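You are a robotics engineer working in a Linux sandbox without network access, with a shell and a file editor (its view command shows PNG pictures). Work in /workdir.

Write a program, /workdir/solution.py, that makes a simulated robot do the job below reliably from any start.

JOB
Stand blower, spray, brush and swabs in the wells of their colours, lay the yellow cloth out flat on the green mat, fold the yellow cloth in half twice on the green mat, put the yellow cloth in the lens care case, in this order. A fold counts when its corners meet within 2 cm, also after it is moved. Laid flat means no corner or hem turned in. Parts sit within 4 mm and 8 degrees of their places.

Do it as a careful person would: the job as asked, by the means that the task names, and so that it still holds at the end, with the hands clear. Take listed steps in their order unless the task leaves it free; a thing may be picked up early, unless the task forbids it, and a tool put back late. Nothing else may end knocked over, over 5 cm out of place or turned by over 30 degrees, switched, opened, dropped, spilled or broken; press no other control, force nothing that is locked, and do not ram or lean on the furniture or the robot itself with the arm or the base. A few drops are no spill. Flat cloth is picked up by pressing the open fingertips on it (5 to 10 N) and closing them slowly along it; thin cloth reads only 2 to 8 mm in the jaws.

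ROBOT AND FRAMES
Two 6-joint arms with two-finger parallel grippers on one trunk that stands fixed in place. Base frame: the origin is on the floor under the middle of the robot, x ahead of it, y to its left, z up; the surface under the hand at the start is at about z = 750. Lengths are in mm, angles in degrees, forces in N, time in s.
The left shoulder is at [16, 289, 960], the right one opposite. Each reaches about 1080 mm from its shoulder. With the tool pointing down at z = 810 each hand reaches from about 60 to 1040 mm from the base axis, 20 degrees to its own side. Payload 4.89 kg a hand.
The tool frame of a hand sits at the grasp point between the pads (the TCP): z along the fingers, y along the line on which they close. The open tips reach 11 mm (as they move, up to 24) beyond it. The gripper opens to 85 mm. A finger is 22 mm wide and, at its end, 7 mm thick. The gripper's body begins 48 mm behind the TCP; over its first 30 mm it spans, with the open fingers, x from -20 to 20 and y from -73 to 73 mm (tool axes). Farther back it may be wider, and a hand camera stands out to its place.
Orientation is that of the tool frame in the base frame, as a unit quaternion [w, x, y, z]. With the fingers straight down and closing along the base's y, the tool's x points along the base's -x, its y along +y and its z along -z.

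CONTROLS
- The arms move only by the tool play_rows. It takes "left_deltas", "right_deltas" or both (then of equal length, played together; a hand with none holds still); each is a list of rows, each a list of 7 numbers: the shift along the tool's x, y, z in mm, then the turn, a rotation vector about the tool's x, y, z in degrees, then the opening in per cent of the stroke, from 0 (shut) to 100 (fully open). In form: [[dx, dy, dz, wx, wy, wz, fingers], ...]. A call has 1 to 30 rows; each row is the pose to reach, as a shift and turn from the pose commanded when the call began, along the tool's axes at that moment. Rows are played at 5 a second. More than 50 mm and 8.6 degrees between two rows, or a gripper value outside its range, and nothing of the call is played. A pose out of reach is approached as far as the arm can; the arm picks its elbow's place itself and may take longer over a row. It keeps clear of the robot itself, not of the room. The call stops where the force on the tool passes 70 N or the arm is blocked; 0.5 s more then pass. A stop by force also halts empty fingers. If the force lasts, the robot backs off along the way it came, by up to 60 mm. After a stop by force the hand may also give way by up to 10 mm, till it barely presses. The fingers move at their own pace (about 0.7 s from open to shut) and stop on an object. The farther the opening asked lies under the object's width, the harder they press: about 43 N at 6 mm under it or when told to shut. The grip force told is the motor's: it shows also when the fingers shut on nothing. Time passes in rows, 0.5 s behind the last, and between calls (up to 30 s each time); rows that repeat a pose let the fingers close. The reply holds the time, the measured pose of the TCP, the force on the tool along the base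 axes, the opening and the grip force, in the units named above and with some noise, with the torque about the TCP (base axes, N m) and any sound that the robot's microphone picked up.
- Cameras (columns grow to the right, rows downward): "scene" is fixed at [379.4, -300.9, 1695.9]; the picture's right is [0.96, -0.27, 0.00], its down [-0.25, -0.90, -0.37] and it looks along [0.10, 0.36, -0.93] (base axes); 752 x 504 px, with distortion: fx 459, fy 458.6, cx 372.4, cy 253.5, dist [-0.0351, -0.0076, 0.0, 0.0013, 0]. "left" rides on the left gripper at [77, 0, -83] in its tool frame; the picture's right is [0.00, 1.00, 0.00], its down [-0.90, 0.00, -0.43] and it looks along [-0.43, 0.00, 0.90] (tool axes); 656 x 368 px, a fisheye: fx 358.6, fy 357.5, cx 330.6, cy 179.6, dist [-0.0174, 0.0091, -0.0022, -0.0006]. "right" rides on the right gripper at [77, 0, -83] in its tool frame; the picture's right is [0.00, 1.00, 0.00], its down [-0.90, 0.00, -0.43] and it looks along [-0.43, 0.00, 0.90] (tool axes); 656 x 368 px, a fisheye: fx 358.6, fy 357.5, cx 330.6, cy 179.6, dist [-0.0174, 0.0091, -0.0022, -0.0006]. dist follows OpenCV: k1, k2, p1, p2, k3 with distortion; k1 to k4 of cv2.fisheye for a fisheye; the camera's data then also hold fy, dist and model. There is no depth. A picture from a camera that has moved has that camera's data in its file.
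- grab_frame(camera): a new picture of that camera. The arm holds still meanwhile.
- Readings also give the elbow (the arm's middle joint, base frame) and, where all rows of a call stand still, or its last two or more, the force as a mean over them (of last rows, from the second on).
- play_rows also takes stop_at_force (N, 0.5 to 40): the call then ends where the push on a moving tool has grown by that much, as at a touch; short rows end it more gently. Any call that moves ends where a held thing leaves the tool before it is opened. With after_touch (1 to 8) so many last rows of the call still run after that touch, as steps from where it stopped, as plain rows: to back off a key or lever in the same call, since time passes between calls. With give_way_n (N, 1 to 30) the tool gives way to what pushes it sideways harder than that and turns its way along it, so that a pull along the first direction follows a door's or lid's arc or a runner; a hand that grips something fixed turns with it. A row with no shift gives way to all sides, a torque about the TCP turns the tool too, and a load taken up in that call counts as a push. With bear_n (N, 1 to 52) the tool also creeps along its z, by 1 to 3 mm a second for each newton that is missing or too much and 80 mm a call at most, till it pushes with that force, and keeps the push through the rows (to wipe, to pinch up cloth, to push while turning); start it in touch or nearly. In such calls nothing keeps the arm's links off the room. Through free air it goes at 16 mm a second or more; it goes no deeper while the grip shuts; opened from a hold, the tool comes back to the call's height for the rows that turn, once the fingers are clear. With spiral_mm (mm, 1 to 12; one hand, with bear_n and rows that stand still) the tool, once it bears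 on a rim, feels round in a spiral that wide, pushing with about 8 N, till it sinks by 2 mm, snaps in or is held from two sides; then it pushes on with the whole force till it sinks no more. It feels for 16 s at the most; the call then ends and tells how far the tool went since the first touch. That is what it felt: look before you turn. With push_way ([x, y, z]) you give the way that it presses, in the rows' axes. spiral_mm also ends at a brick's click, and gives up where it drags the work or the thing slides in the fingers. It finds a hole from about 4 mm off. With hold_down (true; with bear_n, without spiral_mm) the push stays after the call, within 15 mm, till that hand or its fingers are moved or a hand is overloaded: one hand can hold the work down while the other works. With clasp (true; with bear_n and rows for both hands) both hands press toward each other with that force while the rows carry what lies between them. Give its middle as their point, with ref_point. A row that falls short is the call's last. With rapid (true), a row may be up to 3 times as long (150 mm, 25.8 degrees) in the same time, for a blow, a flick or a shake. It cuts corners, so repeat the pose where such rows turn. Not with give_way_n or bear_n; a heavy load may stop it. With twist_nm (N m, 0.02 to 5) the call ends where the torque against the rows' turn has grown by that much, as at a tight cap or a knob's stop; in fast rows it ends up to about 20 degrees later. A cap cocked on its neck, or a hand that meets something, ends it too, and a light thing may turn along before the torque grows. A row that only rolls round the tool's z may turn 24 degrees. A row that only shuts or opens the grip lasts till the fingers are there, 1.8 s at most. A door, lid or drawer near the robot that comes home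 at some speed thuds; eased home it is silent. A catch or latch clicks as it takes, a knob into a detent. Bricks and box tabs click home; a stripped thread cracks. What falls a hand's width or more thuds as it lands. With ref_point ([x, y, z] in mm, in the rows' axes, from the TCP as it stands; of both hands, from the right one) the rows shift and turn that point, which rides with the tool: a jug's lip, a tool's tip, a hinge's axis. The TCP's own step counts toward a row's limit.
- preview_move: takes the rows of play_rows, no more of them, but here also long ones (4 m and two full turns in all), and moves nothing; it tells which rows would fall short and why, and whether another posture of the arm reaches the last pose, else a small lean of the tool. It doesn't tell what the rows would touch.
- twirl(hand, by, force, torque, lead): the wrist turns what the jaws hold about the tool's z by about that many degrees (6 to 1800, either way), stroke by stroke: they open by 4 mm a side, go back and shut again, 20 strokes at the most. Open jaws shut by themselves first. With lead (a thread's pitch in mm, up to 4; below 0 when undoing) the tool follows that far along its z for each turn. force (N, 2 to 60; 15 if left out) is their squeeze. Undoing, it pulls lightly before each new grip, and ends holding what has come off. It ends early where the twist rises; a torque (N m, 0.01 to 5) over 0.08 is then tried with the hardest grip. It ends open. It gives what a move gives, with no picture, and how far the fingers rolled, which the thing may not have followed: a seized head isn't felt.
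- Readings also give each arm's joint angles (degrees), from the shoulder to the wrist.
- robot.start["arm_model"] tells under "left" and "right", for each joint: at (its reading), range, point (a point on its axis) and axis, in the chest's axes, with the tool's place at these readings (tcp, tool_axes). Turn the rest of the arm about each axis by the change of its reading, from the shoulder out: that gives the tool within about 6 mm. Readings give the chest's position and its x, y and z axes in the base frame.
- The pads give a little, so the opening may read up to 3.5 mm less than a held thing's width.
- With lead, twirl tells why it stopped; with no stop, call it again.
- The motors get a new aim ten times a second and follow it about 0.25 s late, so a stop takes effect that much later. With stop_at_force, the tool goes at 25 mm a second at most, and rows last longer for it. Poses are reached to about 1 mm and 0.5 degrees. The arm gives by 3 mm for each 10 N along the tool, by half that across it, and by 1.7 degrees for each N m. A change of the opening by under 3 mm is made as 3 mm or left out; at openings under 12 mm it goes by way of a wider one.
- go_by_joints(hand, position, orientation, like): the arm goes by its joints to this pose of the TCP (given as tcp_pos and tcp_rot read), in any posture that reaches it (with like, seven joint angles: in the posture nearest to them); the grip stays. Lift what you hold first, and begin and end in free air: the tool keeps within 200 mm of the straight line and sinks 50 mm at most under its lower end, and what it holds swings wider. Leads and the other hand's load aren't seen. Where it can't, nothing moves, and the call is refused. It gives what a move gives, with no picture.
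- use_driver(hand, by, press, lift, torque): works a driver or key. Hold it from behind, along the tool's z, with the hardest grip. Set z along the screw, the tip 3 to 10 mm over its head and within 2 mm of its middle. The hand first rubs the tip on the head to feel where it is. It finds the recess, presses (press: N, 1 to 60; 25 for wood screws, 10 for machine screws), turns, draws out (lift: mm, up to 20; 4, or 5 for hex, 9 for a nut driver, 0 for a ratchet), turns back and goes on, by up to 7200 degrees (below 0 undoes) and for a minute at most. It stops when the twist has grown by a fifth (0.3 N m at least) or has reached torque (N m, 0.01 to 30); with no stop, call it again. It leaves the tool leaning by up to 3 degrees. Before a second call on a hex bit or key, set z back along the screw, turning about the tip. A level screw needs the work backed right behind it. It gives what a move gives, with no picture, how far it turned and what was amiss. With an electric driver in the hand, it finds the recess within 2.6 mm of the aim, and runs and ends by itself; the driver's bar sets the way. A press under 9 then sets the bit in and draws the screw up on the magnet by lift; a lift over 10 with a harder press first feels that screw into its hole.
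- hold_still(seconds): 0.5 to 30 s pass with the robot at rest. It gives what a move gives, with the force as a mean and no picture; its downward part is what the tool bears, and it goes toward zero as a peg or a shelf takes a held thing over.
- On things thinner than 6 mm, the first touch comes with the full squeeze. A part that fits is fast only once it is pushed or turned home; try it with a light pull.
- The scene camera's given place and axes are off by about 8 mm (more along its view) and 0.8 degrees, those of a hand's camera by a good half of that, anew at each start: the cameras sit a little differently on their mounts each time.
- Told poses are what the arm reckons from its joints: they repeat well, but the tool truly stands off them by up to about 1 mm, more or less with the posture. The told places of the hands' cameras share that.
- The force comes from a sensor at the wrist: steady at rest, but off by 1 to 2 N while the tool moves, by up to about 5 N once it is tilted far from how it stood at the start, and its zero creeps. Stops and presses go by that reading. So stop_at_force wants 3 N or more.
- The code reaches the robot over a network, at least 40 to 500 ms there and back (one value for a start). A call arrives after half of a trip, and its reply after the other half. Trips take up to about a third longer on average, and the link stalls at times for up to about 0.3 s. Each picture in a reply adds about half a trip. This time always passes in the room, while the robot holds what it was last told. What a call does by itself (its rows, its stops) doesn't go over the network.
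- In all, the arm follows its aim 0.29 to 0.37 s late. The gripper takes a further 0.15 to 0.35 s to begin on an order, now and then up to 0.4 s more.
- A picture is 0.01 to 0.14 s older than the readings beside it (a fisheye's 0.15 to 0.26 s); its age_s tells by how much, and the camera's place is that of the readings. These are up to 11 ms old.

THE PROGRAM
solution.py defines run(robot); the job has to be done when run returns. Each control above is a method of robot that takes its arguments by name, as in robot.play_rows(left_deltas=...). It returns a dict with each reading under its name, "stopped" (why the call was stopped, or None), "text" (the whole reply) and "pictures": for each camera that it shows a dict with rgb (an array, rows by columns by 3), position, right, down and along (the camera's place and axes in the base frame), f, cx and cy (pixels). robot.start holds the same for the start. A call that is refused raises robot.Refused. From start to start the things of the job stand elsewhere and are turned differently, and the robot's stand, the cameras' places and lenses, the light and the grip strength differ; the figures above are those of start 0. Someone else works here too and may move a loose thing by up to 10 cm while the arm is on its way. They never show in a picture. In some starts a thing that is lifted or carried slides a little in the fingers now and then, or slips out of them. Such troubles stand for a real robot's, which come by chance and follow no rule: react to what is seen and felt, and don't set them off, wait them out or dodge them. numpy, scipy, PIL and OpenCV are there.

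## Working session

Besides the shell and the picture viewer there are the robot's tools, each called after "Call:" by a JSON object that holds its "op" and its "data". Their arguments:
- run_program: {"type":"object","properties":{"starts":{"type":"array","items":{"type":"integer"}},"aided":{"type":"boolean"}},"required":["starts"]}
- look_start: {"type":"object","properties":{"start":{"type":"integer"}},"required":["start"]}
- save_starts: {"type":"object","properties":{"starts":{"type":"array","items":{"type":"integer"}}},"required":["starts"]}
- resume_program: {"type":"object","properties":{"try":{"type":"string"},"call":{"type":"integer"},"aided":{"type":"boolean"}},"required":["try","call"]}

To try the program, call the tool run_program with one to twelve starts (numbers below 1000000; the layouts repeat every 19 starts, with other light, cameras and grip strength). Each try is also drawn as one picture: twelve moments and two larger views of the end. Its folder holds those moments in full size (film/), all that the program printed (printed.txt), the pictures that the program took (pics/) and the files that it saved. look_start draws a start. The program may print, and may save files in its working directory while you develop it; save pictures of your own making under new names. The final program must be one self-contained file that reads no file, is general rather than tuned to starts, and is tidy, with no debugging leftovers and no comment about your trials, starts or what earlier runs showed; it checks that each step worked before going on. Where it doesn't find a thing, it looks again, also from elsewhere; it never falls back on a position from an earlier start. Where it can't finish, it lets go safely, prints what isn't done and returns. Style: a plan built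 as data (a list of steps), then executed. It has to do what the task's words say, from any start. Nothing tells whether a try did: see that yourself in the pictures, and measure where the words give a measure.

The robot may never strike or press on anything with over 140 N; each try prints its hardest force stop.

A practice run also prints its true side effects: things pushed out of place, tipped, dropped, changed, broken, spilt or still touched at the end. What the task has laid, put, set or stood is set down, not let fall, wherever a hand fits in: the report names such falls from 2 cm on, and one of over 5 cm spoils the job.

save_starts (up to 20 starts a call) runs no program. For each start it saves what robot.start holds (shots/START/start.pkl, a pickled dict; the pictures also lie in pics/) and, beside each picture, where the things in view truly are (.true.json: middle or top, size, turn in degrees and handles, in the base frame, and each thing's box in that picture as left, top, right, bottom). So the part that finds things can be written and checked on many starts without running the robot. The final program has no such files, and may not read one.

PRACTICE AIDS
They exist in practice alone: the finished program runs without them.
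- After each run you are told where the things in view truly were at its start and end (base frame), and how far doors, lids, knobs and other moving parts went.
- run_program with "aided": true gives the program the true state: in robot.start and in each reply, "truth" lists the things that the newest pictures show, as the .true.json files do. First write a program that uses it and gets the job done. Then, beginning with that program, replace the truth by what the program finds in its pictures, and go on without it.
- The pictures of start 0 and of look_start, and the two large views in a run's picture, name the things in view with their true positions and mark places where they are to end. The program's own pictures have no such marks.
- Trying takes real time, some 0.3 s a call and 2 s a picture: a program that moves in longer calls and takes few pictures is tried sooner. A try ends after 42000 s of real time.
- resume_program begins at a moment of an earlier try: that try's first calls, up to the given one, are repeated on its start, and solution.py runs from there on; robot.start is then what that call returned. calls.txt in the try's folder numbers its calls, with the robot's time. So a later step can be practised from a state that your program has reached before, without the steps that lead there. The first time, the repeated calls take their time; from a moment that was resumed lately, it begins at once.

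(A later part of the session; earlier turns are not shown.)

Call:
{"op": "run_program", "data": {"starts": [171,172,173,174,175,176,178,179,180,181,182,183], "aided": true}}

```text
start 171: the program ran to its end; ended at 551 s after 235 calls; force stops 0; side effects: lk cloth is still touched; picture: runs/025_start171/film.png
truly, at the start (base frame, mm): lens care case middle [581.0, 244.0, 766.0], turned -1.0 degrees; orange air blower middle [425.0, -238.0, 799.0], turned 104.0 degrees; blue spray bottle middle [510.0, -295.0, 791.0], turned 121.0 degrees; green lens brush middle [509.0, -173.0, 794.0], turned -173.0 degrees; purple swab tube middle [445.0, -330.0, 787.0], turned 134.0 degrees; yellow cloth middle [618.0, -222.0, 764.0], its own corners [[629.0, -134.0, 751.0], [566.0, -193.0, 751.0], [543.0, -328.0, 751.0], [720.0, -211.0, 751.0]], 39% lying open; green mat top [544.0, 60.0, 752.0], turned -90.0 degrees; lens care case top [580.0, 206.0, 757.0], turned -1.0 degrees; lens cap middle [783.0, -383.0, 822.0], turned -78.0 degrees; focus ring middle [792.0, -381.0, 822.0], turned to 20.0 degrees (shut 0.0, open 120.0); tilt foot middle [826.0, -306.0, 857.0], turned -77.0 degrees; rubber foot middle [880.0, -395.0, 868.0], turned -78.0 degrees; console power button middle [824.0, 107.0, 788.0], slid to -0.0 (shut 0.0, open 2.0); rubber foot middle [831.0, -172.0, 868.0], turned -78.0 degrees; red video plug middle [568.0, -653.0, 756.0], turned 0.0 degrees; red video plug middle [526.0, -653.0, 756.0], turned 0.0 degrees
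truly, at the end (base frame, mm): lens care case middle [582.0, 352.0, 765.0], turned -1.0 degrees; orange air blower middle [425.0, -238.0, 799.0], turned 104.0 degrees; blue spray bottle middle [510.0, -295.0, 791.0], turned 121.0 degrees; green lens brush middle [509.0, -173.0, 794.0], turned -173.0 degrees; purple swab tube middle [445.0, -330.0, 787.0], turned 134.0 degrees; yellow cloth middle [535.0, 49.0, 758.0], its own corners [[567.0, -70.0, 753.0], [533.0, -62.0, 755.0], [425.0, 67.0, 753.0], [439.0, 127.0, 753.0]], 44% lying open; green mat top [544.0, 60.0, 752.0], turned -90.0 degrees; lens care case top [581.0, 315.0, 756.0], turned -1.0 degrees; console power button middle [824.0, 107.0, 788.0], slid to -0.0 (shut 0.0, open 2.0); rubber foot middle [831.0, -172.0, 868.0], turned -78.0 degrees; dust filter middle [915.0, -125.0, 817.0], turned -78.0 degrees; tilt foot middle [826.0, -306.0, 857.0], turned -77.0 degrees; rubber foot middle [986.0, -137.0, 868.0], turned -78.0 degrees; games console middle [958.0, 215.0, 777.0], turned -90.0 degrees; projector middle [917.0, -270.0, 810.0], turned -78.0 degrees; lens cap middle [783.0, -383.0, 822.0], turned -78.0 degrees
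truly, parts that move: focus ring turns from 0 (shut) to 120 (open) degrees: 20 at the start, 20 to 20 on the way, 20 at the end; console power button slides from 0 (shut) to 2 (open) mm: -0 at the start, -0 to -0 on the way, -0 at the end

start 172: the program ran to its end; ended at 580 s after 280 calls; force stops 0; side effects: lk cloth is still touched; picture: runs/025_start172/film.png
truly, at the start (base frame, mm): lens care case middle [565.0, 178.0, 766.0], turned 69.0 degrees; orange air blower middle [445.0, -235.0, 799.0], turned 171.0 degrees; blue spray bottle middle [514.0, -248.0, 791.0], turned 105.0 degrees; green lens brush middle [437.0, -326.0, 794.0], turned -83.0 degrees; purple swab tube middle [509.0, -396.0, 787.0], turned -1.0 degrees; yellow cloth middle [639.0, -291.0, 763.0], its own corners [[627.0, -197.0, 751.0], [578.0, -267.0, 751.0], [566.0, -381.0, 751.0], [752.0, -284.0, 751.0]], 40% lying open; green mat top [544.0, 10.0, 752.0], turned -90.0 degrees; lens care case top [600.0, 164.0, 757.0], turned 69.0 degrees; console power button middle [824.0, 57.0, 788.0], slid to -0.0 (shut 0.0, open 2.0); lens cap middle [783.0, -433.0, 822.0], turned -78.0 degrees; tilt foot middle [826.0, -356.0, 857.0], turned -77.0 degrees; focus ring middle [792.0, -431.0, 822.0], turned to 20.0 degrees (shut 0.0, open 120.0); rubber foot middle [831.0, -222.0, 868.0], turned -78.0 degrees; rubber foot middle [880.0, -445.0, 868.0], turned -78.0 degrees; remote control middle [770.0, 450.0, 759.0], turned -6.0 degrees
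truly, at the end (base frame, mm): lens care case middle [564.0, 307.0, 765.0], turned 69.0 degrees; orange air blower middle [445.0, -235.0, 799.0], turned 171.0 degrees; blue spray bottle middle [514.0, -248.0, 791.0], turned 105.0 degrees; green lens brush middle [437.0, -326.0, 794.0], turned -83.0 degrees; purple swab tube middle [509.0, -396.0, 787.0], turned -1.0 degrees; yellow cloth middle [482.0, 2.0, 1028.0], its own corners [[491.0, 43.0, 943.0], [463.0, 54.0, 959.0], [428.0, -28.0, 1030.0], [466.0, -31.0, 952.0]], 13% lying open; green mat top [544.0, 10.0, 752.0], turned -90.0 degrees; lens care case top [599.0, 293.0, 756.0], turned 69.0 degrees; rubber foot middle [831.0, -222.0, 868.0], turned -78.0 degrees; console power button middle [824.0, 57.0, 788.0], slid to -0.0 (shut 0.0, open 2.0)
truly, parts that move: console power button slides from 0 (shut) to 2 (open) mm: -0 at the start, -0 to -0 on the way, -0 at the end; focus ring turns from 0 (shut) to 120 (open) degrees: 20 at the start, 20 to 20 on the way, 20 at the end

start 173: the program ran to its end; ended at 577 s after 228 calls; force stops 0; side effects: lk cloth is still touched; picture: runs/025_start173/film.png
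truly, at the start (base frame, mm): lens care case middle [632.0, 308.0, 765.0], turned 0.0 degrees; orange air blower middle [570.0, -324.0, 799.0], turned -5.0 degrees; blue spray bottle middle [489.0, -293.0, 791.0], turned -83.0 degrees; green lens brush middle [546.0, -163.0, 794.0], turned 32.0 degrees; purple swab tube middle [628.0, -374.0, 787.0], turned 69.0 degrees; yellow cloth middle [674.0, -245.0, 764.0], its own corners [[681.0, -145.0, 751.0], [632.0, -225.0, 751.0], [621.0, -288.0, 782.0], [767.0, -212.0, 753.0]], 33% lying open; green mat top [594.0, 60.0, 752.0], turned -90.0 degrees; lens care case top [632.0, 270.0, 757.0], turned 0.0 degrees; lens cap middle [833.0, -383.0, 822.0], turned -78.0 degrees; tilt foot middle [876.0, -306.0, 857.0], turned -78.0 degrees; focus ring middle [842.0, -381.0, 822.0], turned to 20.0 degrees (shut 0.0, open 120.0); rubber foot middle [881.0, -172.0, 868.0], turned -78.0 degrees; rubber foot middle [930.0, -395.0, 868.0], turned -78.0 degrees; projector middle [967.0, -270.0, 810.0], turned -78.0 degrees; red video plug middle [618.0, -653.0, 756.0], turned 0.0 degrees; dust filter middle [965.0, -125.0, 817.0], turned -78.0 degrees
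truly, at the end (base frame, mm): lens care case middle [631.0, 351.0, 765.0], turned 1.0 degrees; orange air blower middle [570.0, -324.0, 799.0], turned -5.0 degrees; blue spray bottle middle [489.0, -293.0, 791.0], turned -83.0 degrees; green lens brush middle [546.0, -163.0, 794.0], turned 32.0 degrees; purple swab tube middle [628.0, -374.0, 787.0], turned 69.0 degrees; yellow cloth middle [558.0, 69.0, 765.0], its own corners [[507.0, 108.0, 767.0], [548.0, 141.0, 753.0], [550.0, 12.0, 769.0], [607.0, -57.0, 753.0]], 36% lying open; green mat top [594.0, 60.0, 752.0], turned -90.0 degrees; lens care case top [632.0, 313.0, 756.0], turned 1.0 degrees; white power plug middle [491.0, -653.0, 755.0], turned 0.0 degrees; white power plug middle [533.0, -653.0, 755.0], turned 0.0 degrees; red video plug middle [576.0, -653.0, 756.0], turned 0.0 degrees; red video plug middle [618.0, -653.0, 756.0], turned 0.0 degrees; remote control middle [820.0, 500.0, 759.0], turned -6.0 degrees; white power lead middle [512.0, -781.0, 753.0]; games console middle [1008.0, 215.0, 777.0], turned -90.0 degrees
truly, parts that move: focus ring turns from 0 (shut) to 120 (open) degrees: 20 at the start, 20 to 20 on the way, 20 at the end; console power button slides from 0 (shut) to 2 (open) mm: -0 at the start, -0 to -0 on the way, -0 at the end

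start 174: the program ran to its end; ended at 605 s after 242 calls; force stops 0; side effects: remote was pushed out of place; lk cloth is still touched; picture: runs/025_start174/film.png
truly, at the start (base frame, mm): lens care case middle [794.0, 279.0, 765.0], turned 92.0 degrees; orange air blower middle [616.0, -123.0, 799.0], turned -109.0 degrees; blue spray bottle middle [660.0, -202.0, 791.0], turned -82.0 degrees; green lens brush middle [684.0, -360.0, 794.0], turned -44.0 degrees; purple swab tube middle [647.0, -422.0, 787.0], turned -69.0 degrees; yellow cloth middle [736.0, -294.0, 764.0], its own corners [[749.0, -208.0, 751.0], [680.0, -265.0, 751.0], [675.0, -355.0, 811.0], [849.0, -325.0, 752.0]], 36% lying open; green mat top [694.0, 60.0, 752.0], turned -90.0 degrees; lens care case top [831.0, 280.0, 756.0], turned 92.0 degrees; white power plug middle [591.0, -653.0, 755.0], turned 0.0 degrees; white power plug middle [633.0, -653.0, 755.0], turned 0.0 degrees; red video plug middle [676.0, -653.0, 756.0], turned 0.0 degrees
truly, at the end (base frame, mm): lens care case middle [794.0, 366.0, 764.0], turned 93.0 degrees; orange air blower middle [599.0, -139.0, 799.0], turned -103.0 degrees; blue spray bottle middle [660.0, -202.0, 791.0], turned -82.0 degrees; green lens brush middle [684.0, -360.0, 794.0], turned -44.0 degrees; purple swab tube middle [647.0, -422.0, 787.0], turned -69.0 degrees; yellow cloth middle [588.0, 59.0, 759.0], its own corners [[727.0, 78.0, 765.0], [577.0, -93.0, 783.0], [551.0, 49.0, 754.0], [568.0, 226.0, 771.0]], 65% lying open; green mat top [694.0, 60.0, 752.0], turned -90.0 degrees; lens care case top [831.0, 367.0, 755.0], turned 93.0 degrees; console power button middle [974.0, 107.0, 788.0],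 slid to -0.0 (shut 0.0, open 2.0); rubber foot middle [981.0, -172.0, 868.0], turned -78.0 degrees
truly, parts that move: brown spares box lid flap turns from 90 (shut) to 0 (open) degrees: 0 at the start, 0 to 0 on the way, 0 at the end; brown spares box right lid wing turns from 90 (shut) to 0 (open) degrees: 0 at the start, 0 to 0 on the way, 0 at the end; focus ring turns from 0 (shut) to 120 (open) degrees: 20 at the start, 20 to 20 on the way, 20 at the end; console power button slides from 0 (shut) to 2 (open) mm: -0 at the start, -0 to -0 on the way, -0 at the end

start 175: the program ran to its end; ended at 563 s after 233 calls; force stops 0; side effects: lk cloth is still touched; picture: runs/025_start175/film.png
truly, at the start (base frame, mm): lens care case middle [523.0, 428.0, 764.0], turned 93.0 degrees; orange air blower middle [439.0, -151.0, 799.0], turned -53.0 degrees; blue spray bottle middle [507.0, -338.0, 791.0], turned -77.0 degrees; green lens brush middle [398.0, -89.0, 794.0], turned 117.0 degrees; purple swab tube middle [481.0, -261.0, 787.0], turned 85.0 degrees; yellow cloth middle [589.0, -212.0, 765.0], its own corners [[587.0, -122.0, 751.0], [534.0, -188.0, 751.0], [537.0, -277.0, 759.0], [685.0, -175.0, 753.0]], 35% lying open; green mat top [494.0, 110.0, 752.0], turned -90.0 degrees; lens care case top [560.0, 430.0, 755.0], turned 93.0 degrees; tilt foot middle [776.0, -256.0, 857.0], turned -78.0 degrees; rubber foot middle [781.0, -122.0, 868.0], turned -78.0 degrees; lens cap middle [733.0, -333.0, 822.0], turned -78.0 degrees; focus ring middle [742.0, -331.0, 822.0], turned to 20.0 degrees (shut 0.0, open 120.0); rubber foot middle [830.0, -345.0, 868.0], turned -78.0 degrees; projector middle [867.0, -220.0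, 810.0], turned -78.0 degrees; dust filter middle [865.0, -75.0, 817.0], turned -78.0 degrees; rubber foot middle [985.0, -311.0, 868.0], turned -78.0 degrees
truly, at the end (base frame, mm): lens care case middle [523.0, 428.0, 764.0], turned 93.0 degrees; orange air blower middle [439.0, -151.0, 799.0], turned -53.0 degrees; blue spray bottle middle [507.0, -338.0, 791.0], turned -77.0 degrees; green lens brush middle [398.0, -89.0, 794.0], turned 117.0 degrees; purple swab tube middle [481.0, -261.0, 787.0], turned 85.0 degrees; yellow cloth middle [473.0, 103.0, 756.0], its own corners [[591.0, 224.0, 755.0], [586.0, -7.0, 754.0], [377.0, -19.0, 762.0], [377.0, 216.0, 774.0]], 93% lying open; green mat top [494.0, 110.0, 752.0], turned -90.0 degrees; lens care case top [560.0, 430.0, 755.0], turned 93.0 degrees; console power button middle [774.0, 157.0, 788.0], slid to -0.0 (shut 0.0, open 2.0); rubber foot middle [781.0, -122.0, 868.0], turned -78.0 degrees
truly, parts that move: focus ring turns from 0 (shut) to 120 (open) degrees: 20 at the start, 20 to 20 on the way, 20 at the end; console power button slides from 0 (shut) to 2 (open) mm: -0 at the start, -0 to -0 on the way, -0 at the end

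start 176: the program ran to its end; ended at 657 s after 293 calls; force stops 0; side effects: lk cloth is still touched; picture: runs/025_start176/film.png
truly, at the start (base frame, mm): lens care case middle [655.0, 334.0, 765.0], turned 18.0 degrees; orange air blower middle [534.0, -201.0, 799.0], turned 83.0 degrees; blue spray bottle middle [614.0, -150.0, 791.0], turned 131.0 degrees; green lens brush middle [590.0, -218.0, 794.0], turned -27.0 degrees; purple swab tube middle [609.0, -388.0, 787.0], turned -173.0 degrees; yellow cloth middle [719.0, -285.0, 763.0], its own corners [[709.0, -178.0, 751.0], [659.0, -261.0, 751.0], [654.0, -389.0, 759.0], [792.0, -293.0, 751.0]], 38% lying open; green mat top [644.0, 60.0, 752.0], turned -90.0 degrees; lens care case top [667.0, 298.0, 756.0], turned 18.0 degrees; lens cap middle [883.0, -383.0, 822.0], turned -78.0 degrees; tilt foot middle [926.0, -306.0, 857.0], turned -78.0 degrees; focus ring middle [892.0, -381.0, 822.0], turned to 20.0 degrees (shut 0.0, open 120.0); rubber foot middle [931.0, -172.0, 868.0], turned -78.0 degrees; projector middle [1017.0, -270.0, 810.0], turned -78.0 degrees; red video plug middle [668.0, -653.0, 756.0], turned 0.0 degrees; dust filter middle [1015.0, -125.0, 817.0], turned -78.0 degrees; red video plug middle [626.0, -653.0, 756.0], turned 0.0 degrees
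truly, at the end (base frame, mm): lens care case middle [655.0, 373.0, 765.0], turned 18.0 degrees; orange air blower middle [534.0, -201.0, 799.0], turned 83.0 degrees; blue spray bottle middle [614.0, -150.0, 791.0], turned 131.0 degrees; green lens brush middle [590.0, -218.0, 794.0], turned -27.0 degrees; purple swab tube middle [609.0, -388.0, 787.0], turned -173.0 degrees; yellow cloth middle [665.0, 46.0, 756.0], its own corners [[543.0, 168.0, 753.0], [546.0, -74.0, 753.0], [763.0, -79.0, 764.0], [761.0, 171.0, 764.0]], 91% lying open; green mat top [644.0, 60.0, 752.0], turned -90.0 degrees; lens care case top [666.0, 338.0, 756.0], turned 18.0 degrees; console power button middle [924.0, 107.0, 788.0], slid to -0.0 (shut 0.0, open 2.0); tilt foot middle [926.0, -306.0, 857.0], turned -78.0 degrees; games console middle [1058.0, 215.0, 777.0], turned -90.0 degrees; projector middle [1017.0, -270.0, 810.0], turned -78.0 degrees; lens cap middle [883.0, -383.0, 822.0], turned -78.0 degrees; focus ring middle [892.0, -381.0, 822.0], turned to 20.0 degrees (shut 0.0, open 120.0); remote control middle [870.0, 500.0, 759.0], turned -6.0 degrees
truly, parts that move: focus ring turns from 0 (shut) to 120 (open) degrees: 20 at the start, 20 to 20 on the way, 20 at the end; brown spares box lid flap turns from 90 (shut) to 0 (open) degrees: 0 at the start, 0 to 0 on the way, 0 at the end; console power button slides from 0 (shut) to 2 (open) mm: -0 at the start, -0 to -0 on the way, -0 at the end

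start 178: the program ran to its end; ended at 522 s after 241 calls; force stops 0; side effects: lk cloth is still touched; picture: runs/025_start178/film.png
truly, at the start (base frame, mm): lens care case middle [563.0, 177.0, 766.0], turned -19.0 degrees; orange air blower middle [471.0, -236.0, 799.0], turned 100.0 degrees; blue spray bottle middle [474.0, -469.0, 791.0], turned -47.0 degrees; green lens brush middle [466.0, -300.0, 794.0], turned 124.0 degrees; purple swab tube middle [518.0, -341.0, 787.0], turned -135.0 degrees; yellow cloth middle [618.0, -301.0, 767.0], its own corners [[630.0, -200.0, 751.0], [580.0, -280.0, 751.0], [547.0, -411.0, 751.0], [713.0, -287.0, 755.0]], 35% lying open; green mat top [544.0, 10.0, 752.0], turned -90.0 degrees; lens care case top [551.0, 142.0, 757.0], turned -19.0 degrees; lens cap middle [783.0, -433.0, 822.0], turned -78.0 degrees; focus ring middle [792.0, -431.0, 822.0], turned to 20.0 degrees (shut 0.0, open 120.0); console power button middle [824.0, 57.0, 788.0], slid to -0.0 (shut 0.0, open 2.0); tilt foot middle [826.0, -356.0, 857.0], turned -77.0 degrees; rubber foot middle [831.0, -222.0, 868.0], turned -78.0 degrees; rubber foot middle [880.0, -445.0, 868.0], turned -78.0 degrees; red video plug middle [526.0, -703.0, 756.0], turned 0.0 degrees; white power plug middle [483.0, -703.0, 755.0], turned 0.0 degrees
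truly, at the end (base frame, mm): lens care case middle [562.0, 325.0, 765.0], turned -19.0 degrees; orange air blower middle [471.0, -236.0, 799.0], turned 100.0 degrees; blue spray bottle middle [474.0, -469.0, 791.0], turned -47.0 degrees; green lens brush middle [466.0, -300.0, 794.0], turned 124.0 degrees; purple swab tube middle [518.0, -341.0, 787.0], turned -135.0 degrees; yellow cloth middle [470.0, 21.0, 758.0], its own corners [[405.0, -119.0, 769.0], [415.0, 56.0, 758.0], [507.0, 158.0, 760.0], [617.0, -48.0, 753.0]], 76% lying open; green mat top [544.0, 10.0, 752.0], turned -90.0 degrees; lens care case top [550.0, 290.0, 756.0], turned -19.0 degrees; console power button middle [824.0, 57.0, 788.0], slid to -0.0 (shut 0.0, open 2.0); rubber foot middle [831.0, -222.0, 868.0], turned -78.0 degrees
truly, parts that move: focus ring turns from 0 (shut) to 120 (open) degrees: 20 at the start, 20 to 20 on the way, 20 at the end; console power button slides from 0 (shut) to 2 (open) mm: -0 at the start, -0 to -0 on the way, -0 at the end

start 179: the program ran to its end; ended at 603 s after 244 calls; force stops 0; side effects: lk cloth is still touched; picture: runs/025_start179/film.png
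truly, at the start (base frame, mm): lens care case middle [535.0, 241.0, 766.0], turned 98.0 degrees; orange air blower middle [434.0, -193.0, 799.0], turned -11.0 degrees; blue spray bottle middle [387.0, -275.0, 791.0], turned -33.0 degrees; green lens brush middle [414.0, -354.0, 794.0], turned 131.0 degrees; purple swab tube middle [521.0, -438.0, 787.0], turned 177.0 degrees; yellow cloth middle [576.0, -239.0, 766.0], its own corners [[583.0, -146.0, 751.0], [531.0, -217.0, 751.0], [508.0, -351.0, 751.0], [670.0, -214.0, 754.0]], 37% lying open; green mat top [494.0, 60.0, 752.0], turned -90.0 degrees; lens care case top [572.0, 247.0, 757.0], turned 98.0 degrees; lens cap middle [733.0, -383.0, 822.0], turned -78.0 degrees; focus ring middle [742.0, -381.0, 822.0], turned to 20.0 degrees (shut 0.0, open 120.0); console power button middle [774.0, 107.0, 788.0], slid to -0.0 (shut 0.0, open 2.0); tilt foot middle [776.0, -306.0, 857.0], turned -77.0 degrees; rubber foot middle [830.0, -395.0, 868.0], turned -78.0 degrees; red video plug middle [518.0, -653.0, 756.0], turned 0.0 degrees; red video plug middle [476.0, -653.0, 756.0], turned 0.0 degrees; rubber foot middle [781.0, -172.0, 868.0], turned -78.0 degrees
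truly, at the end (base frame, mm): lens care case middle [535.0, 374.0, 764.0], turned 98.0 degrees; orange air blower middle [434.0, -193.0, 799.0], turned -11.0 degrees; blue spray bottle middle [387.0, -275.0, 791.0], turned -33.0 degrees; green lens brush middle [414.0, -354.0, 794.0], turned 131.0 degrees; purple swab tube middle [521.0, -438.0, 787.0], turned 177.0 degrees; yellow cloth middle [483.0, 52.0, 760.0], its own corners [[374.0, 122.0, 759.0], [371.0, 109.0, 768.0], [493.0, -80.0, 753.0], [505.0, -76.0, 753.0]], 46% lying open; green mat top [494.0, 60.0, 752.0], turned -90.0 degrees; lens care case top [572.0, 380.0, 755.0], turned 98.0 degrees; console power button middle [774.0, 107.0, 788.0], slid to -0.0 (shut 0.0, open 2.0); rubber foot middle [781.0, -172.0, 868.0], turned -78.0 degrees; dust filter middle [865.0, -125.0, 817.0], turned -78.0 degrees; games console middle [908.0, 215.0, 777.0], turned -90.0 degrees
truly, parts that move: focus ring turns from 0 (shut) to 120 (open) degrees: 20 at the start, 20 to 20 on the way, 20 at the end; console power button slides from 0 (shut) to 2 (open) mm: -0 at the start, -0 to -0 on the way, -0 at the end

start 180: the program ran to its end; ended at 593 s after 237 calls; force stops 0; side effects: lk cloth is still touched; picture: runs/025_start180/film.png
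truly, at the start (base frame, mm): lens care case middle [654.0, 270.0, 766.0], turned -32.0 degrees; orange air blower middle [741.0, -389.0, 799.0], turned -37.0 degrees; blue spray bottle middle [555.0, -219.0, 791.0], turned 171.0 degrees; green lens brush middle [639.0, -288.0, 794.0], turned -128.0 degrees; purple swab tube middle [632.0, -375.0, 787.0], turned -41.0 degrees; yellow cloth middle [724.0, -220.0, 764.0], its own corners [[700.0, -135.0, 751.0], [674.0, -226.0, 751.0], [705.0, -349.0, 751.0], [828.0, -178.0, 752.0]], 43% lying open; green mat top [644.0, 60.0, 752.0], turned -90.0 degrees; lens care case top [634.0, 239.0, 757.0], turned -32.0 degrees; lens cap middle [883.0, -383.0, 822.0], turned -78.0 degrees; focus ring middle [892.0, -381.0, 822.0], turned to 20.0 degrees (shut 0.0, open 120.0); tilt foot middle [926.0, -306.0, 857.0], turned -78.0 degrees; rubber foot middle [980.0, -395.0, 868.0], turned -78.0 degrees; rubber foot middle [931.0, -172.0, 868.0], turned -78.0 degrees; red video plug middle [668.0, -653.0, 756.0], turned 0.0 degrees; red video plug middle [626.0, -653.0, 756.0], turned 0.0 degrees; projector middle [1017.0, -270.0, 810.0], turned -78.0 degrees
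truly, at the end (base frame, mm): lens care case middle [653.0, 384.0, 765.0], turned -32.0 degrees; orange air blower middle [741.0, -389.0, 799.0], turned -37.0 degrees; blue spray bottle middle [555.0, -219.0, 791.0], turned 171.0 degrees; green lens brush middle [639.0, -288.0, 794.0], turned -128.0 degrees; purple swab tube middle [632.0, -375.0, 787.0], turned -41.0 degrees; yellow cloth middle [632.0, 50.0, 757.0], its own corners [[660.0, -81.0, 753.0], [638.0, -76.0, 753.0], [515.0, 109.0, 762.0], [527.0, 126.0, 757.0]], 48% lying open; green mat top [644.0, 60.0, 752.0], turned -90.0 degrees; lens care case top [633.0, 352.0, 756.0], turned -32.0 degrees; console power button middle [924.0, 107.0, 788.0], slid to -0.0 (shut 0.0, open 2.0); folded orange t-shirt middle [358.0, 790.0, 771.0], turned 1.0 degrees; folded orange t-shirt middle [355.0, 781.0, 750.0], turned -1.0 degrees; rubber foot middle [931.0, -172.0, 868.0], turned -78.0 degrees; brown spares box right lid wing middle [75.0, 706.0, 741.0], turned to 0.0 degrees (shut 90.0, open 0.0); brown spares box lid flap middle [171.0, 805.0, 741.0], turned to 0.0 degrees (shut 90.0, open 0.0)
truly, parts that move: focus ring turns from 0 (shut) to 120 (open) degrees: 20 at the start, 20 to 20 on the way, 20 at the end; console power button slides from 0 (shut) to 2 (open) mm: -0 at the start, -0 to -0 on the way, -0 at the end; brown spares box lid flap turns from 90 (shut) to 0 (open) degrees: 0 at the start, 0 to 0 on the way, 0 at the end; brown spares box right lid wing turns from 90 (shut) to 0 (open) degrees: 0 at the start, 0 to 0 on the way, 0 at the end

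start 181: the program ran to its end; ended at 547 s after 252 calls; force stops 0; side effects: none; picture: runs/025_start181/film.png
truly, at the start (base frame, mm): lens care case middle [677.0, 358.0, 764.0], turned -167.0 degrees; orange air blower middle [550.0, -219.0, 799.0], turned -122.0 degrees; blue spray bottle middle [656.0, -496.0, 791.0], turned -118.0 degrees; green lens brush middle [639.0, -184.0, 794.0], turned -177.0 degrees; purple swab tube middle [548.0, -328.0, 787.0], turned 178.0 degrees; yellow cloth middle [724.0, -309.0, 765.0], its own corners [[720.0, -208.0, 751.0], [664.0, -280.0, 751.0], [680.0, -420.0, 780.0], [819.0, -265.0, 754.0]], 38% lying open; green mat top [644.0, 10.0, 752.0], turned -90.0 degrees; lens care case top [668.0, 395.0, 755.0], turned -167.0 degrees; lens cap middle [883.0, -433.0, 822.0], turned -78.0 degrees; tilt foot middle [926.0, -356.0, 857.0], turned -77.0 degrees; focus ring middle [892.0, -431.0, 822.0], turned to 20.0 degrees (shut 0.0, open 120.0); rubber foot middle [931.0, -222.0, 868.0], turned -78.0 degrees; rubber foot middle [980.0, -445.0, 868.0], turned -78.0 degrees
truly, at the end (base frame, mm): lens care case middle [677.0, 358.0, 764.0], turned -167.0 degrees; orange air blower middle [550.0, -219.0, 799.0], turned -122.0 degrees; blue spray bottle middle [656.0, -496.0, 791.0], turned -118.0 degrees; green lens brush middle [633.0, -176.0, 794.0], turned -170.0 degrees; purple swab tube middle [548.0, -328.0, 787.0], turned 178.0 degrees; yellow cloth middle [714.0, -1.0, 756.0], its own corners [[676.0, -134.0, 755.0], [648.0, -115.0, 765.0], [655.0, 129.0, 755.0], [672.0, 112.0, 755.0]], 53% lying open; green mat top [644.0, 10.0, 752.0], turned -90.0 degrees; lens care case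 top [668.0, 395.0, 755.0], turned -167.0 degrees; rubber foot middle [931.0, -222.0, 868.0], turned -78.0 degrees
truly, parts that move: focus ring turns from 0 (shut) to 120 (open) degrees: 20 at the start, 20 to 20 on the way, 20 at the end; brown spares box lid flap turns from 90 (shut) to 0 (open) degrees: 0 at the start, 0 to 0 on the way, 0 at the end; brown spares box right lid wing turns from 90 (shut) to 0 (open) degrees: 0 at the start, 0 to 0 on the way, 0 at the end; console power button slides from 0 (shut) to 2 (open) mm: -0 at the start, -0 to -0 on the way, -0 at the end

start 182: the program ran to its end; ended at 579 s after 239 calls; force stops 0; side effects: lk cloth is still touched; picture: runs/025_start182/film.png
truly, at the start (base frame, mm): lens care case middle [635.0, 244.0, 766.0], turned -118.0 degrees; orange air blower middle [485.0, -208.0, 799.0], turned -145.0 degrees; blue spray bottle middle [476.0, -395.0, 791.0], turned -52.0 degrees; green lens brush middle [478.0, -319.0, 794.0], turned -140.0 degrees; purple swab tube middle [405.0, -113.0, 787.0], turned 56.0 degrees; yellow cloth middle [648.0, -225.0, 767.0], its own corners [[638.0, -135.0, 751.0], [592.0, -211.0, 751.0], [638.0, -351.0, 788.0], [716.0, -186.0, 753.0]], 37% lying open; green mat top [544.0, 60.0, 752.0], turned -90.0 degrees; lens care case top [602.0, 262.0, 757.0], turned -118.0 degrees; lens cap middle [783.0, -383.0, 822.0], turned -78.0 degrees; focus ring middle [792.0, -381.0, 822.0], turned to 20.0 degrees (shut 0.0, open 120.0); tilt foot middle [826.0, -306.0, 857.0], turned -78.0 degrees; rubber foot middle [880.0, -395.0, 868.0], turned -78.0 degrees; console power button middle [824.0, 107.0, 788.0], slid to -0.0 (shut 0.0, open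 2.0); red video plug middle [568.0, -653.0, 756.0], turned 0.0 degrees; rubber foot middle [831.0, -172.0, 868.0], turned -78.0 degrees; red video plug middle [526.0, -653.0, 756.0], turned 0.0 degrees
truly, at the end (base frame, mm): lens care case middle [674.0, 333.0, 765.0], turned -118.0 degrees; orange air blower middle [485.0, -208.0, 799.0], turned -145.0 degrees; blue spray bottle middle [476.0, -395.0, 791.0], turned -52.0 degrees; green lens brush middle [478.0, -319.0, 794.0], turned -140.0 degrees; purple swab tube middle [405.0, -113.0, 787.0], turned 56.0 degrees; yellow cloth middle [565.0, 59.0, 754.0], its own corners [[667.0, -63.0, 753.0], [686.0, 149.0, 753.0], [445.0, 160.0, 754.0], [447.0, -50.0, 770.0]], 91% lying open; green mat top [544.0, 60.0, 752.0], turned -90.0 degrees; lens care case top [641.0, 351.0, 756.0], turned -118.0 degrees; games console middle [967.0, 220.0, 777.0], turned -95.0 degrees; remote control middle [770.0, 500.0, 759.0], turned -6.0 degrees; dust filter middle [915.0, -125.0, 817.0], turned -78.0 degrees; console power plug middle [1108.0, 92.0, 786.0], turned 85.0 degrees; console video plug middle [1112.0, 124.0, 786.0], turned 85.0 degrees; microfibre cloth middle [953.0, 498.0, 753.0], its own corners [[860.0, 595.0, 753.0], [854.0, 410.0, 753.0], [1040.0, 403.0, 753.0], [1046.0, 588.0, 753.0]], 100% lying open
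truly, parts that move: focus ring turns from 0 (shut) to 120 (open) degrees: 20 at the start, 20 to 20 on the way, 20 at the end; console power button slides from 0 (shut) to 2 (open) mm: -0 at the start, -0 to -0 on the way, -0 at the end

start 183: the program ran to its end; ended at 553 s after 238 calls; force stops 0; side effects: lk cloth is still touched; picture: runs/025_start183/film.png
truly, at the start (base frame, mm): lens care case middle [568.0, 440.0, 764.0], turned 29.0 degrees; orange air blower middle [442.0, -82.0, 799.0], turned 28.0 degrees; blue spray bottle middle [467.0, -241.0, 791.0], turned 10.0 degrees; green lens brush middle [458.0, -306.0, 794.0], turned 118.0 degrees; purple swab tube middle [526.0, -274.0, 787.0], turned 155.0 degrees; yellow cloth middle [633.0, -184.0, 764.0], its own corners [[625.0, -79.0, 751.0], [574.0, -158.0, 751.0], [568.0, -264.0, 781.0], [713.0, -185.0, 751.0]], 34% lying open; green mat top [544.0, 110.0, 752.0], turned -90.0 degrees; lens care case top [587.0, 407.0, 755.0], turned 29.0 degrees; tilt foot middle [826.0, -256.0, 857.0], turned -78.0 degrees; lens cap middle [783.0, -333.0, 822.0], turned -78.0 degrees; focus ring middle [792.0, -331.0, 822.0], turned to 20.0 degrees (shut 0.0, open 120.0); console power button middle [824.0, 157.0, 788.0], slid to -0.0 (shut 0.0, open 2.0)
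truly, at the end (base frame, mm): lens care case middle [568.0, 440.0, 764.0], turned 29.0 degrees; orange air blower middle [442.0, -82.0, 799.0], turned 28.0 degrees; blue spray bottle middle [467.0, -241.0, 791.0], turned 10.0 degrees; green lens brush middle [458.0, -306.0, 794.0], turned 118.0 degrees; purple swab tube middle [526.0, -274.0, 787.0], turned 155.0 degrees; yellow cloth middle [601.0, 92.0, 985.0], its own corners [[603.0, -19.0, 1042.0], [604.0, 4.0, 1057.0], [672.0, 124.0, 870.0], [604.0, 194.0, 1060.0]], 24% lying open; green mat top [544.0, 110.0, 752.0], turned -90.0 degrees; lens care case top [587.0, 407.0, 755.0], turned 29.0 degrees; rubber foot middle [831.0, -122.0, 868.0], turned -78.0 degrees; console power button middle [824.0, 157.0, 788.0], slid to -0.0 (shut 0.0, open 2.0); tilt foot middle [826.0, -256.0, 857.0], turned -78.0 degrees; dust filter middle [915.0, -75.0, 817.0], turned -78.0 degrees; rubber foot middle [986.0, -88.0, 868.0], turned -78.0 degrees
truly, parts that move: focus ring turns from 0 (shut) to 120 (open) degrees: 20 at the start, 20 to 20 on the way, 20 at the end; console power button slides from 0 (shut) to 2 (open) mm: -0 at the start, -0 to -0 on the way, -0 at the end
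```

```bash
cd /workdir/runs; cp -r ../dev/src ../dev/src_025; for s in 171 172 173 174 175 176 178 179 180 181 182 183; do echo "== $s"; grep -E "TRUE seen|DRAW left|TAUT|STATE|GAPS (fold|laid|tray|hang |put)|LIFT|SETBACK|NOT FLAT|MISHAP|FOLD2|Traceback|FOLD PINCH" 025_start$s/log.txt | sed -E 's/^\[([0-9]+) [0-9.]+\|([0-9]+)\]/\1/; s/TRUE seen .* open ([0-9.]+) top.*/o\1/; s/DRAW left.*/DRAW/; s/TAUT ([0-9]+).*lay (-?[0-9]+).*/T\1\/\2/; s/FOLD2 .*kind.: .(.).*expose.: ([0-9]+).*/F2 \1\2/; s/SETBACK (.{20}).*/SETBACK \1/' | cut -c1-90 | tr '\n' ';'; echo; done
```

```text
== 171
32 o0.39;44 o0.52;51 T197/0;58 o0.99;58 DRAW;66 o1.0;66 STATE flat0;84 o0.52;84 GAPS fold1 [240, 258, 23, 22, 228, 247] [128.33 259.18] 37.4;84 STATE strip0;84 F2 T10;96 LIFT True True [ 18.49  53.34 153.34 212.36] [1.9, 2.4];106 o0.4;106 GAPS fold2 [36, 44, 126, 75, 155, 83] [177.36 190.44];106 SETBACK Spoiled() ceback (mo;109 o0.4;120 o0.4;131 o0.4;142 o0.38;149 T226/0;156 o0.54;163 T214/180;170 o0.95;170 DRAW;178 o0.98;178 DRAW;186 o0.99;186 STATE flat1;204 o0.5;204 GAPS fold1 [4, 241, 248, 239, 246, 10] [123.54 253.24] 35.89;204 STATE strip1;204 F2 S0;219 FOLD PINCH 2.4 [567.8  82.3 778.4];223 LIFT True False [ 38.28  61.6  156.37 232.71] [1.9, 2.4];229 o0.44;229 GAPS put back [35, 196, 235, 167, 211, 62] [137.   234.07];229 SETBACK Spoiled() ceback (mo;232 o0.44;
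== 172
32 o0.4;44 o0.52;51 T173/0;61 o0.97;61 DRAW;69 o1.0;69 STATE flat0;87 o0.52;87 GAPS fold1 [244, 264, 37, 23, 225, 246] [136.83 265.46] 34.57;87 SETBACK Spoiled() ):;90 o0.52;101 o0.53;108 T227/0;118 o0.53;125 T225/0;135 o0.54;149 o0.53;156 T218/0;166 o0.55;180 o0.51;194 o0.4;201 T215/180;205 NOT FLAT the yellow cloth does not lie flat;208 o0.96;208 STATE flat1;226 o0.52;226 GAPS fold1 [249, 249, 2, 2, 247, 247] [126.41 250.97] 34.77;226 STATE strip1;226 F2 T0;240 LIFT True True [  7.    14.56 173.01 193.34] [3.6, 2.4];250 o0.29;250 GAPS fold2 [5, 62, 54, 64, 57, 12] [162.24 144.44];250 SETBACK Spoiled() ceback (mo;253 o0.29;264 o0.29;265 MISHAP stopped in row 19 (left hand): the arm was blocked (arm near the other arm); th;274 o0.29;
== 173
32 o0.33;44 o0.37;51 T162/0;61 o0.9;68 T218/180;75 o0.94;82 T211/0;92 o0.96;92 DRAW;100 o0.98;100 DRAW;108 o0.99;108 STATE flat0;126 o0.51;126 GAPS fold1 [15, 245, 244, 236, 236, 13] [126.81 251.48] 35.46;126 STATE strip0;126 F2 S0;141 FOLD PINCH 1.6 [614.9  80.5 778.8];145 LIFT True False [ 35.57  59.27 161.92 236.73] [1.6, 2.4];151 o0.44;151 GAPS put back [48, 212, 238, 171, 200, 40] [132.21 237.96];151 SETBACK Spoiled() ceback (mo;154 o0.44;161 T221/0;168 o0.5;179 o0.51;190 o0.51;197 T226/0;204 o0.52;218 o0.5;
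== 174
32 o0.36;44 o0.48;51 T203/0;58 o0.92;58 DRAW;66 o0.99;66 DRAW;74 o0.99;81 T217/0;88 o0.96;88 DRAW;96 o0.99;96 DRAW;104 o0.98;111 T214/0;115 NOT FLAT the yellow cloth does not lie flat;121 o0.96;121 STATE flat0;139 o0.52;139 GAPS fold1 [239, 261, 34, 25, 222, 245] [131.65 262.84] 35.61;139 SETBACK Spoiled() ):;142 o0.52;153 o0.52;160 T220/0;167 o0.56;178 o0.54;185 T224/0;192 o0.57;199 T223/0;209 o0.59;220 o0.58;234 o0.43;241 T298/180;
== 175
17 o0.35;29 o0.41;36 T140/0;46 o0.82;53 T222/0;63 o0.86;70 T216/180;77 o0.94;77 DRAW;85 o0.99;85 STATE flat0;103 o0.51;103 GAPS fold1 [4, 251, 247, 248, 243, 8] [125.43 253.58] 35.1;103 STATE strip0;103 F2 T10;115 LIFT True True [ 19.21  27.66 170.66 205.25] [2.4, 2.4];125 o0.32;125 GAPS fold2 [101, 109, 30, 11, 73, 81] [165.16 154.  ];125 SETBACK Spoiled() ceback (mo;128 o0.32;135 T156/0;145 o0.52;152 T204/180;159 o0.96;159 DRAW;167 o0.98;167 DRAW;175 o0.99;182 T216/0;189 o0.94;196 T209/0;206 o0.97;206 DRAW;214 o0.99;214 DRAW;219 NOT FLAT the yellow cloth does not lie flat;222 o1.0;225 o1.0;232 T210/180;
== 176
32 o0.38;44 o0.49;51 T162/180;58 o0.81;65 T216/0;72 o0.96;72 DRAW;80 o0.98;87 T218/0;94 o0.96;94 DRAW;102 o0.97;109 T217/0;116 o0.96;116 DRAW;121 NOT FLAT the yellow cloth does not lie flat;124 o1.0;127 o1.0;134 T217/0;141 o0.97;141 DRAW;149 o0.95;156 T222/0;163 o0.96;163 DRAW;171 o0.98;178 T221/0;185 o0.96;185 DRAW;193 o0.97;200 T220/0;207 o0.96;207 DRAW;212 NOT FLAT the yellow cloth does not lie flat;215 o0.99;218 o0.99;225 T218/0;232 o0.96;232 DRAW;240 o1.0;248 T222/0;255 o0.96;255 DRAW;263 o1.0;270 T220/0;277 o0.98;277 DRAW;285 o0.99;292 T221/0;
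== 178
32 o0.35;44 o0.33;51 T175/0;61 o0.83;68 T207/0;75 o0.96;75 DRAW;83 o1.0;83 STATE flat0;101 o0.52;101 GAPS fold1 [6, 249, 245, 245, 242, 4] [125.83 251.07] 34.81;101 STATE strip0;101 F2 T7;113 LIFT True True [ 20.71  36.41 161.24 206.3 ] [2.0, 2.3];123 o0.39;123 GAPS fold2 [133, 153, 10, 43, 129, 147] [133.7  225.23];123 SETBACK Spoiled() ceback (mo;126 o0.39;133 T208/0;140 o0.54;147 T216/0;154 o0.55;161 T326/180;171 o0.6;178 T205/0;185 o1.0;185 STATE flat1;203 o0.52;203 GAPS fold1 [239, 239, 15, 4, 247, 247] [126.17 248.58] 34.91;203 STATE strip1;203 F2 S0;218 FOLD PINCH 0.3 [565.2  34.3 778.5];222 LIFT False True [  1.73  19.34 159.73 161.74] [0.3, 7.9];228 o0.39;228 GAPS put back [160, 154, 18, 6, 169, 164] [123.71 210.2 ];228 SETBACK Spoiled() ceback (mo;231 o0.39;238 T229/180;
== 179
32 o0.37;44 o0.45;51 T171/0;58 o0.96;58 DRAW;66 o1.0;66 STATE flat0;84 o0.52;84 GAPS fold1 [238, 245, 6, 13, 239, 246] [127.47 249.22] 32.72;84 STATE strip0;84 F2 S0;99 FOLD PINCH 6.1 [517.3  81.7 778.5];100 SETBACK Slipped('stopped in ;110 o0.23;117 T197/180;127 o0.79;134 T216/0;141 o0.95;148 T212/0;155 o0.96;155 DRAW;163 o1.0;163 DRAW;171 o1.0;171 STATE flat1;185 o0.93;185 SETBACK Spoiled() ):;188 o0.93;195 T217/0;202 o0.95;202 DRAW;210 o1.0;210 STATE flat2;228 o0.52;228 GAPS fold1 [14, 246, 245, 239, 238, 2] [127.09 250.59] 34.36;228 STATE strip2;228 F2 S0;243 FOLD PINCH 2.6 [518.6  82.8 779.5];
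== 180
32 o0.43;44 o0.49;51 T161/0;61 o0.77;68 T210/0;75 o0.95;75 DRAW;83 o0.99;83 STATE flat0;101 o0.51;101 GAPS fold1 [22, 263, 247, 244, 227, 17] [123.48 262.66] 33.8;101 SETBACK Spoiled() ):;104 o0.51;111 T220/0;121 o0.54;135 o0.53;142 T220/0;152 o0.59;159 T216/180;166 o0.98;166 DRAW;174 o0.98;181 T213/180;188 o0.99;188 DRAW;196 o0.98;203 T217/0;207 NOT FLAT the yellow cloth does not lie flat;210 o0.99;210 STATE flat1;228 o0.51;228 GAPS fold1 [10, 248, 248, 239, 239, 14] [126.86 251.82] 33.78;228 STATE strip1;228 F2 S0;
== 181
17 o0.38;29 o0.45;36 T159/0;46 o0.96;46 DRAW;54 o0.96;54 DRAW;62 o0.96;69 T217/0;79 o0.96;79 DRAW;87 o1.0;87 STATE flat0;105 o0.51;105 GAPS fold1 [9, 249, 233, 244, 228, 20] [125.92 252.39] 35.18;105 STATE strip0;105 F2 T0;119 LIFT True False [ 35.06  72.29 147.48 241.7 ] [0.7, 2.5];125 o0.47;125 GAPS put back [38, 214, 141, 241, 167, 74] [130.46 243.25];125 F2 T10;137 LIFT True True [ 70.01  84.6  112.2  222.75] [2.5, 3.2];147 o0.33;147 GAPS fold2 [170, 215, 71, 47, 135, 176] [125.5  219.97];147 SETBACK Spoiled() ceback (mo;150 o0.33;157 T303/180;164 o0.38;171 T196/0;181 o0.9;188 T218/180;195 o0.96;195 DRAW;206 o0.98;206 STATE flat1;224 o0.51;224 GAPS fold1 [31, 263, 245, 244, 226, 19] [125.74 263.2 ] 34.8;224 SETBACK Spoiled() ):;227 o0.51;234 T219/0;241 o0.53;252 o0.53;
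== 182
32 o0.37;44 o0.45;51 T159/0;58 o0.81;65 T219/0;72 o0.96;79 T220/0;86 o0.95;93 T213/0;100 o0.99;107 T219/0;114 o0.96;121 T214/0;128 o0.97;135 T218/0;139 NOT FLAT the yellow cloth does not lie flat;142 o0.95;145 o0.95;152 T218/0;159 o0.97;166 T210/0;176 o0.98;183 T219/0;190 o0.95;197 T219/0;204 o0.95;211 T222/0;218 o0.95;225 T205/0;235 o0.97;
== 183
17 o0.34;29 o0.48;36 T147/180;43 o0.8;50 T210/0;57 o0.96;57 DRAW;65 o0.99;65 DRAW;73 o1.0;73 STATE flat0;91 o0.52;91 GAPS fold1 [39, 269, 244, 245, 219, 26] [125.46 264.98] 31.48;91 SETBACK Spoiled() ):;94 o0.52;101 T219/0;108 o0.49;119 o0.52;126 T222/0;133 o0.53;140 T217/180;147 o0.97;147 DRAW;155 o1.0;155 STATE flat1;173 o0.52;173 GAPS fold1 [20, 267, 248, 247, 229, 35] [132.32 263.43] 33.09;173 SETBACK Spoiled() ):;176 o0.52;187 o0.53;194 T223/0;204 o0.56;211 T218/180;218 o0.58;225 T211/180;232 o0.59;
```

```bash
cd /workdir/runs; for s in 171:84:106 172:226:250 175:103:125 178:101:123; do IFS=: read a b c <<< $s; echo "== $a"; awk -v b=$b -v c=$c '{n=substr($1,2)+0} n>=b && n<=c' 025_start$a/log.txt | grep -E "TRUE|ENDS|PINCH|view" | cut -c1-150 | sed 's/ open/ o/; s/\.0//g' | awk '/view/{printf "%s %s; ", $1,$4; next} {print}'; done; cat ../dev/mont.py | head -20
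```

```text
== 171
[84 right; [84 207.1|1462] TRUE seen [[422, 127, 753], [549, -76, 758], [569, -85, 758], [412, 106, 754]] o 0.52 top 769 sides [240, 22, 247, 23]
[84 207.1|1462] TRUE fold1 [[422, 127, 753], [549, -76, 758], [569, -85, 758], [412, 106, 754]] o 0.52 top 769 sides [240, 22, 247, 23]
[84 207.1|1462] ENDS [583.79  86.44] [488.87   6.25]
[86 left; [87 right; [91 right; [91 219.3|1524] TRUE pressed [[423, 127, 753], [549, -76, 758], [569, -85, 758], [412, 106, 754]] o 0.52 top 769 sides [239, 22, 247, 24]
[93 229.1|1697] PINCH [1.9, 2.4] [1.9, 2.4]
[95 right; [96 left; [96 231|1739] TRUE lifted [[445, 91, 755], [523, -41, 753], [571, -62, 763], [427, 94, 758]] o 0.36 top 826 sides [153, 53, 212, 18]
[99 right; [99 236.3|1802] TRUE hanging [[363, 16, 768], [361, -12, 798], [434, 65, 753], [344, 116, 718]] o 0.17 top 899 sides [41, 115, 109, 113]
[100 241.9|1877] TRUE held [[447, 5, 753], [480, -11, 753], [429, 45, 753], [402, 123, 753]] o 0.36 top 783 sides [37, 76, 83, 126]
[105 left; [106 right; [106 252.2|1950] TRUE seen [[447, 5, 753], [479, -11, 753], [429, 45, 753], [402, 123, 753]] o 0.4 top 779 sides [36, 75, 83, 126]
[106 252.2|1950] TRUE fold2 [[447, 5, 753], [479, -11, 753], [429, 45, 753], [402, 123, 753]] o 0.4 top 779 sides [36, 75, 83, 126]
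== 172
[226 right; [226 472.2|3677] TRUE seen [[564, -130, 756], [422, 74, 753], [422, 74, 755], [563, -129, 757]] o 0.52 top 765 sides [249, 2, 247, 2]
[226 472.2|3677] TRUE fold1 [[564, -130, 756], [422, 74, 753], [422, 74, 755], [563, -129, 757]] o 0.52 top 765 sides [249, 2, 247, 2]
[226 472.2|3677] ENDS [589.88  42.81] [487.36 -28.19]
[228 left; [229 right; [233 right; [233 483.7|3725] TRUE pressed [[564, -131, 755], [422, 74, 753], [423, 74, 755], [563, -129, 757]] o 0.52 top 765 sides [249, 2, 247, 3]
[235 right; [235 485.7|3742] TRUE slid [[563, -130, 754], [423, 73, 753], [423, 71, 755], [562, -126, 755]] o 0.5 top 763 sides [247, 3, 241, 4]
[237 494.7|3864] PINCH [3.6, 2.9] [3.6, 2.4]
[239 right; [240 left; [240 496.4|3891] TRUE lifted [[553, -99, 753], [443, 60, 753], [447, 46, 753], [550, -93, 755]] o 0.38 top 832 sides [193, 15, 173, 7]
[243 right; [243 501.1|3941] TRUE hanging [[397, -9, 753], [352, -7, 745], [348, -61, 784], [372, -50, 780]] o 0.11 top 902 sides [46, 67, 27, 55]
[244 506.4|4010] TRUE held [[423, -7, 753], [420, -5, 757], [456, -63, 753], [458, -49, 758]] o 0.27 top 786 sides [5, 68, 15, 55]
[249 left; [250 right; [250 516.2|4100] TRUE seen [[424, -7, 753], [421, -6, 757], [457, -59, 753], [458, -49, 759]] o 0.29 top 776 sides [5, 64, 12, 54]
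[250 516.2|4100] TRUE fold2 [[424, -7, 753], [421, -6, 757], [457, -59, 753], [458, -49, 759]] o 0.29 top 776 sides [5, 64, 12, 54]
== 175
[103 right; [103 252.8|1983] TRUE seen [[513, -31, 754], [511, -28, 753], [375, 179, 755], [373, 172, 753]] o 0.51 top 767 sides [4, 248, 8, 247]
[103 252.8|1983] TRUE fold1 [[513, -31, 754], [511, -28, 753], [375, 179, 755], [373, 172, 753]] o 0.51 top 767 sides [4, 248, 8, 247]
[103 252.8|1983] ENDS [539.96 1417] [4371  69.92]
[105 left; [106 right; [110 right; [110 265.7|2051] TRUE pressed [[513, -31, 754], [511, -28, 753], [375, 179, 755], [373, 172, 753]] o 0.52 top 766 sides [4, 248, 8, 247]
[112 274.8|2189] PINCH [2.4, 2.4] [2.4, 2.4]
[114 right; [115 left; [115 276.7|2236] TRUE lifted [[482, 0, 753], [509, -6, 753], [394, 164, 755], [392, 145, 753]] o 0.41 top 829 sides [28, 205, 19, 171]
[118 right; [118 282.5|2297] TRUE hanging [[325, 42, 779], [384, 129, 753], [378, 143, 753], [325, 62, 780]] o 0.17 top 902 sides [108, 15, 100, 20]
[119 288.2|2372] TRUE held [[425, 30, 757], [385, 125, 765], [376, 127, 762], [409, 51, 753]] o 0.28 top 786 sides [103, 10, 83, 27]
[124 left; [125 right; [125 298.5|2464] TRUE seen [[426, 33, 762], [383, 124, 762], [374, 129, 758], [410, 57, 753]] o 0.32 top 786 sides [101, 11, 81, 30]
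[125 298.5|2464] TRUE fold2 [[426, 33, 762], [383, 124, 762], [374, 129, 758], [410, 57, 753]] o 0.32 top 786 sides [101, 11, 81, 30]
== 178
[101 right; [101 218|1535] TRUE seen [[564, -131, 759], [564, -127, 755], [422, 73, 757], [424, 70, 758]] o 0.52 top 766 sides [6, 245, 4, 245]
[101 218|1535] TRUE fold1 [[564, -131, 759], [564, -127, 755], [422, 73, 757], [424, 70, 758]] o 0.52 top 766 sides [6, 245, 4, 245]
[101 218|1535] ENDS [589.31  427] [487.76 -29.18]
[103 left; [104 right; [108 right; [108 229|1597] TRUE pressed [[564, -131, 759], [565, -127, 755], [422, 73, 757], [424, 70, 758]] o 0.52 top 766 sides [6, 246, 4, 245]
[110 237.9|1761] PINCH [2, 2.6] [2, 2.3]
[112 right; [113 left; [113 239.6|1786] TRUE lifted [[525, -93, 756], [560, -103, 755], [438, 63, 766], [440, 44, 758]] o 0.41 top 823 sides [36, 206, 21, 161]
[116 right; [116 244.5|1854] TRUE hanging [[368, -62, 782], [466, 56, 753], [422, 40, 774], [362, -56, 779]] o 0.19 top 898 sides [156, 51, 113, 9]
[117 249.7|1926] TRUE held [[471, -69, 753], [480, 64, 753], [440, 81, 753], [466, -63, 760]] o 0.36 top 799 sides [133, 43, 146, 10]
[122 left; [123 right; [123 259.6|2016] TRUE seen [[471, -69, 753], [480, 64, 753], [440, 81, 753], [465, -64, 760]] o 0.39 top 798 sides [133, 43, 147, 10]
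[123 259.6|2016] TRUE fold2 [[471, -69, 753], [480, 64, 753], [440, 81, 753], [465, -64, 760]] o 0.39 top 798 sides [133, 43, 147, 10]
import sys,glob,cv2,numpy as np,pickle,os
def rd(f):
    if f.endswith('.pkl'): return pickle.load(open(f,'rb'))['pic']['rgb'][:,:,::-1].copy()
    return cv2.imread(f)
def mont(files,out='/tmp/m.jpg',cols=3,w=656):
    ims=[]
    for f in files:
        im=rd(f) if isinstance(f,str) else f
        im=cv2.resize(im,(w,int(im.shape[0]*w/im.shape[1])),interpolation=cv2.INTER_AREA if w<im.shape[1] else cv2.INTER_CUBIC)
        if isinstance(f,str): cv2.putText(im,os.path.basename(f)[:-4],(4,16),0,.55,(255,255,255),2)
        ims.append(im)
    rows=[]
    for i in range(0,len(ims),cols):
        r=ims[i:i+cols];h=max(a.shape[0] for a in r);R=np.zeros((h,w*cols,3),np.uint8)
        for j,a in enumerate(r):R[:a.shape[0],j*w:(j+1)*w]=a
        rows.append(R)
    cv2.imwrite(out,np.vstack(rows),[1,90])
if __name__=='__main__':
    mont(sys.argv[3:],cols=int(sys.argv[1]),w=int(sys.argv[2]))
```

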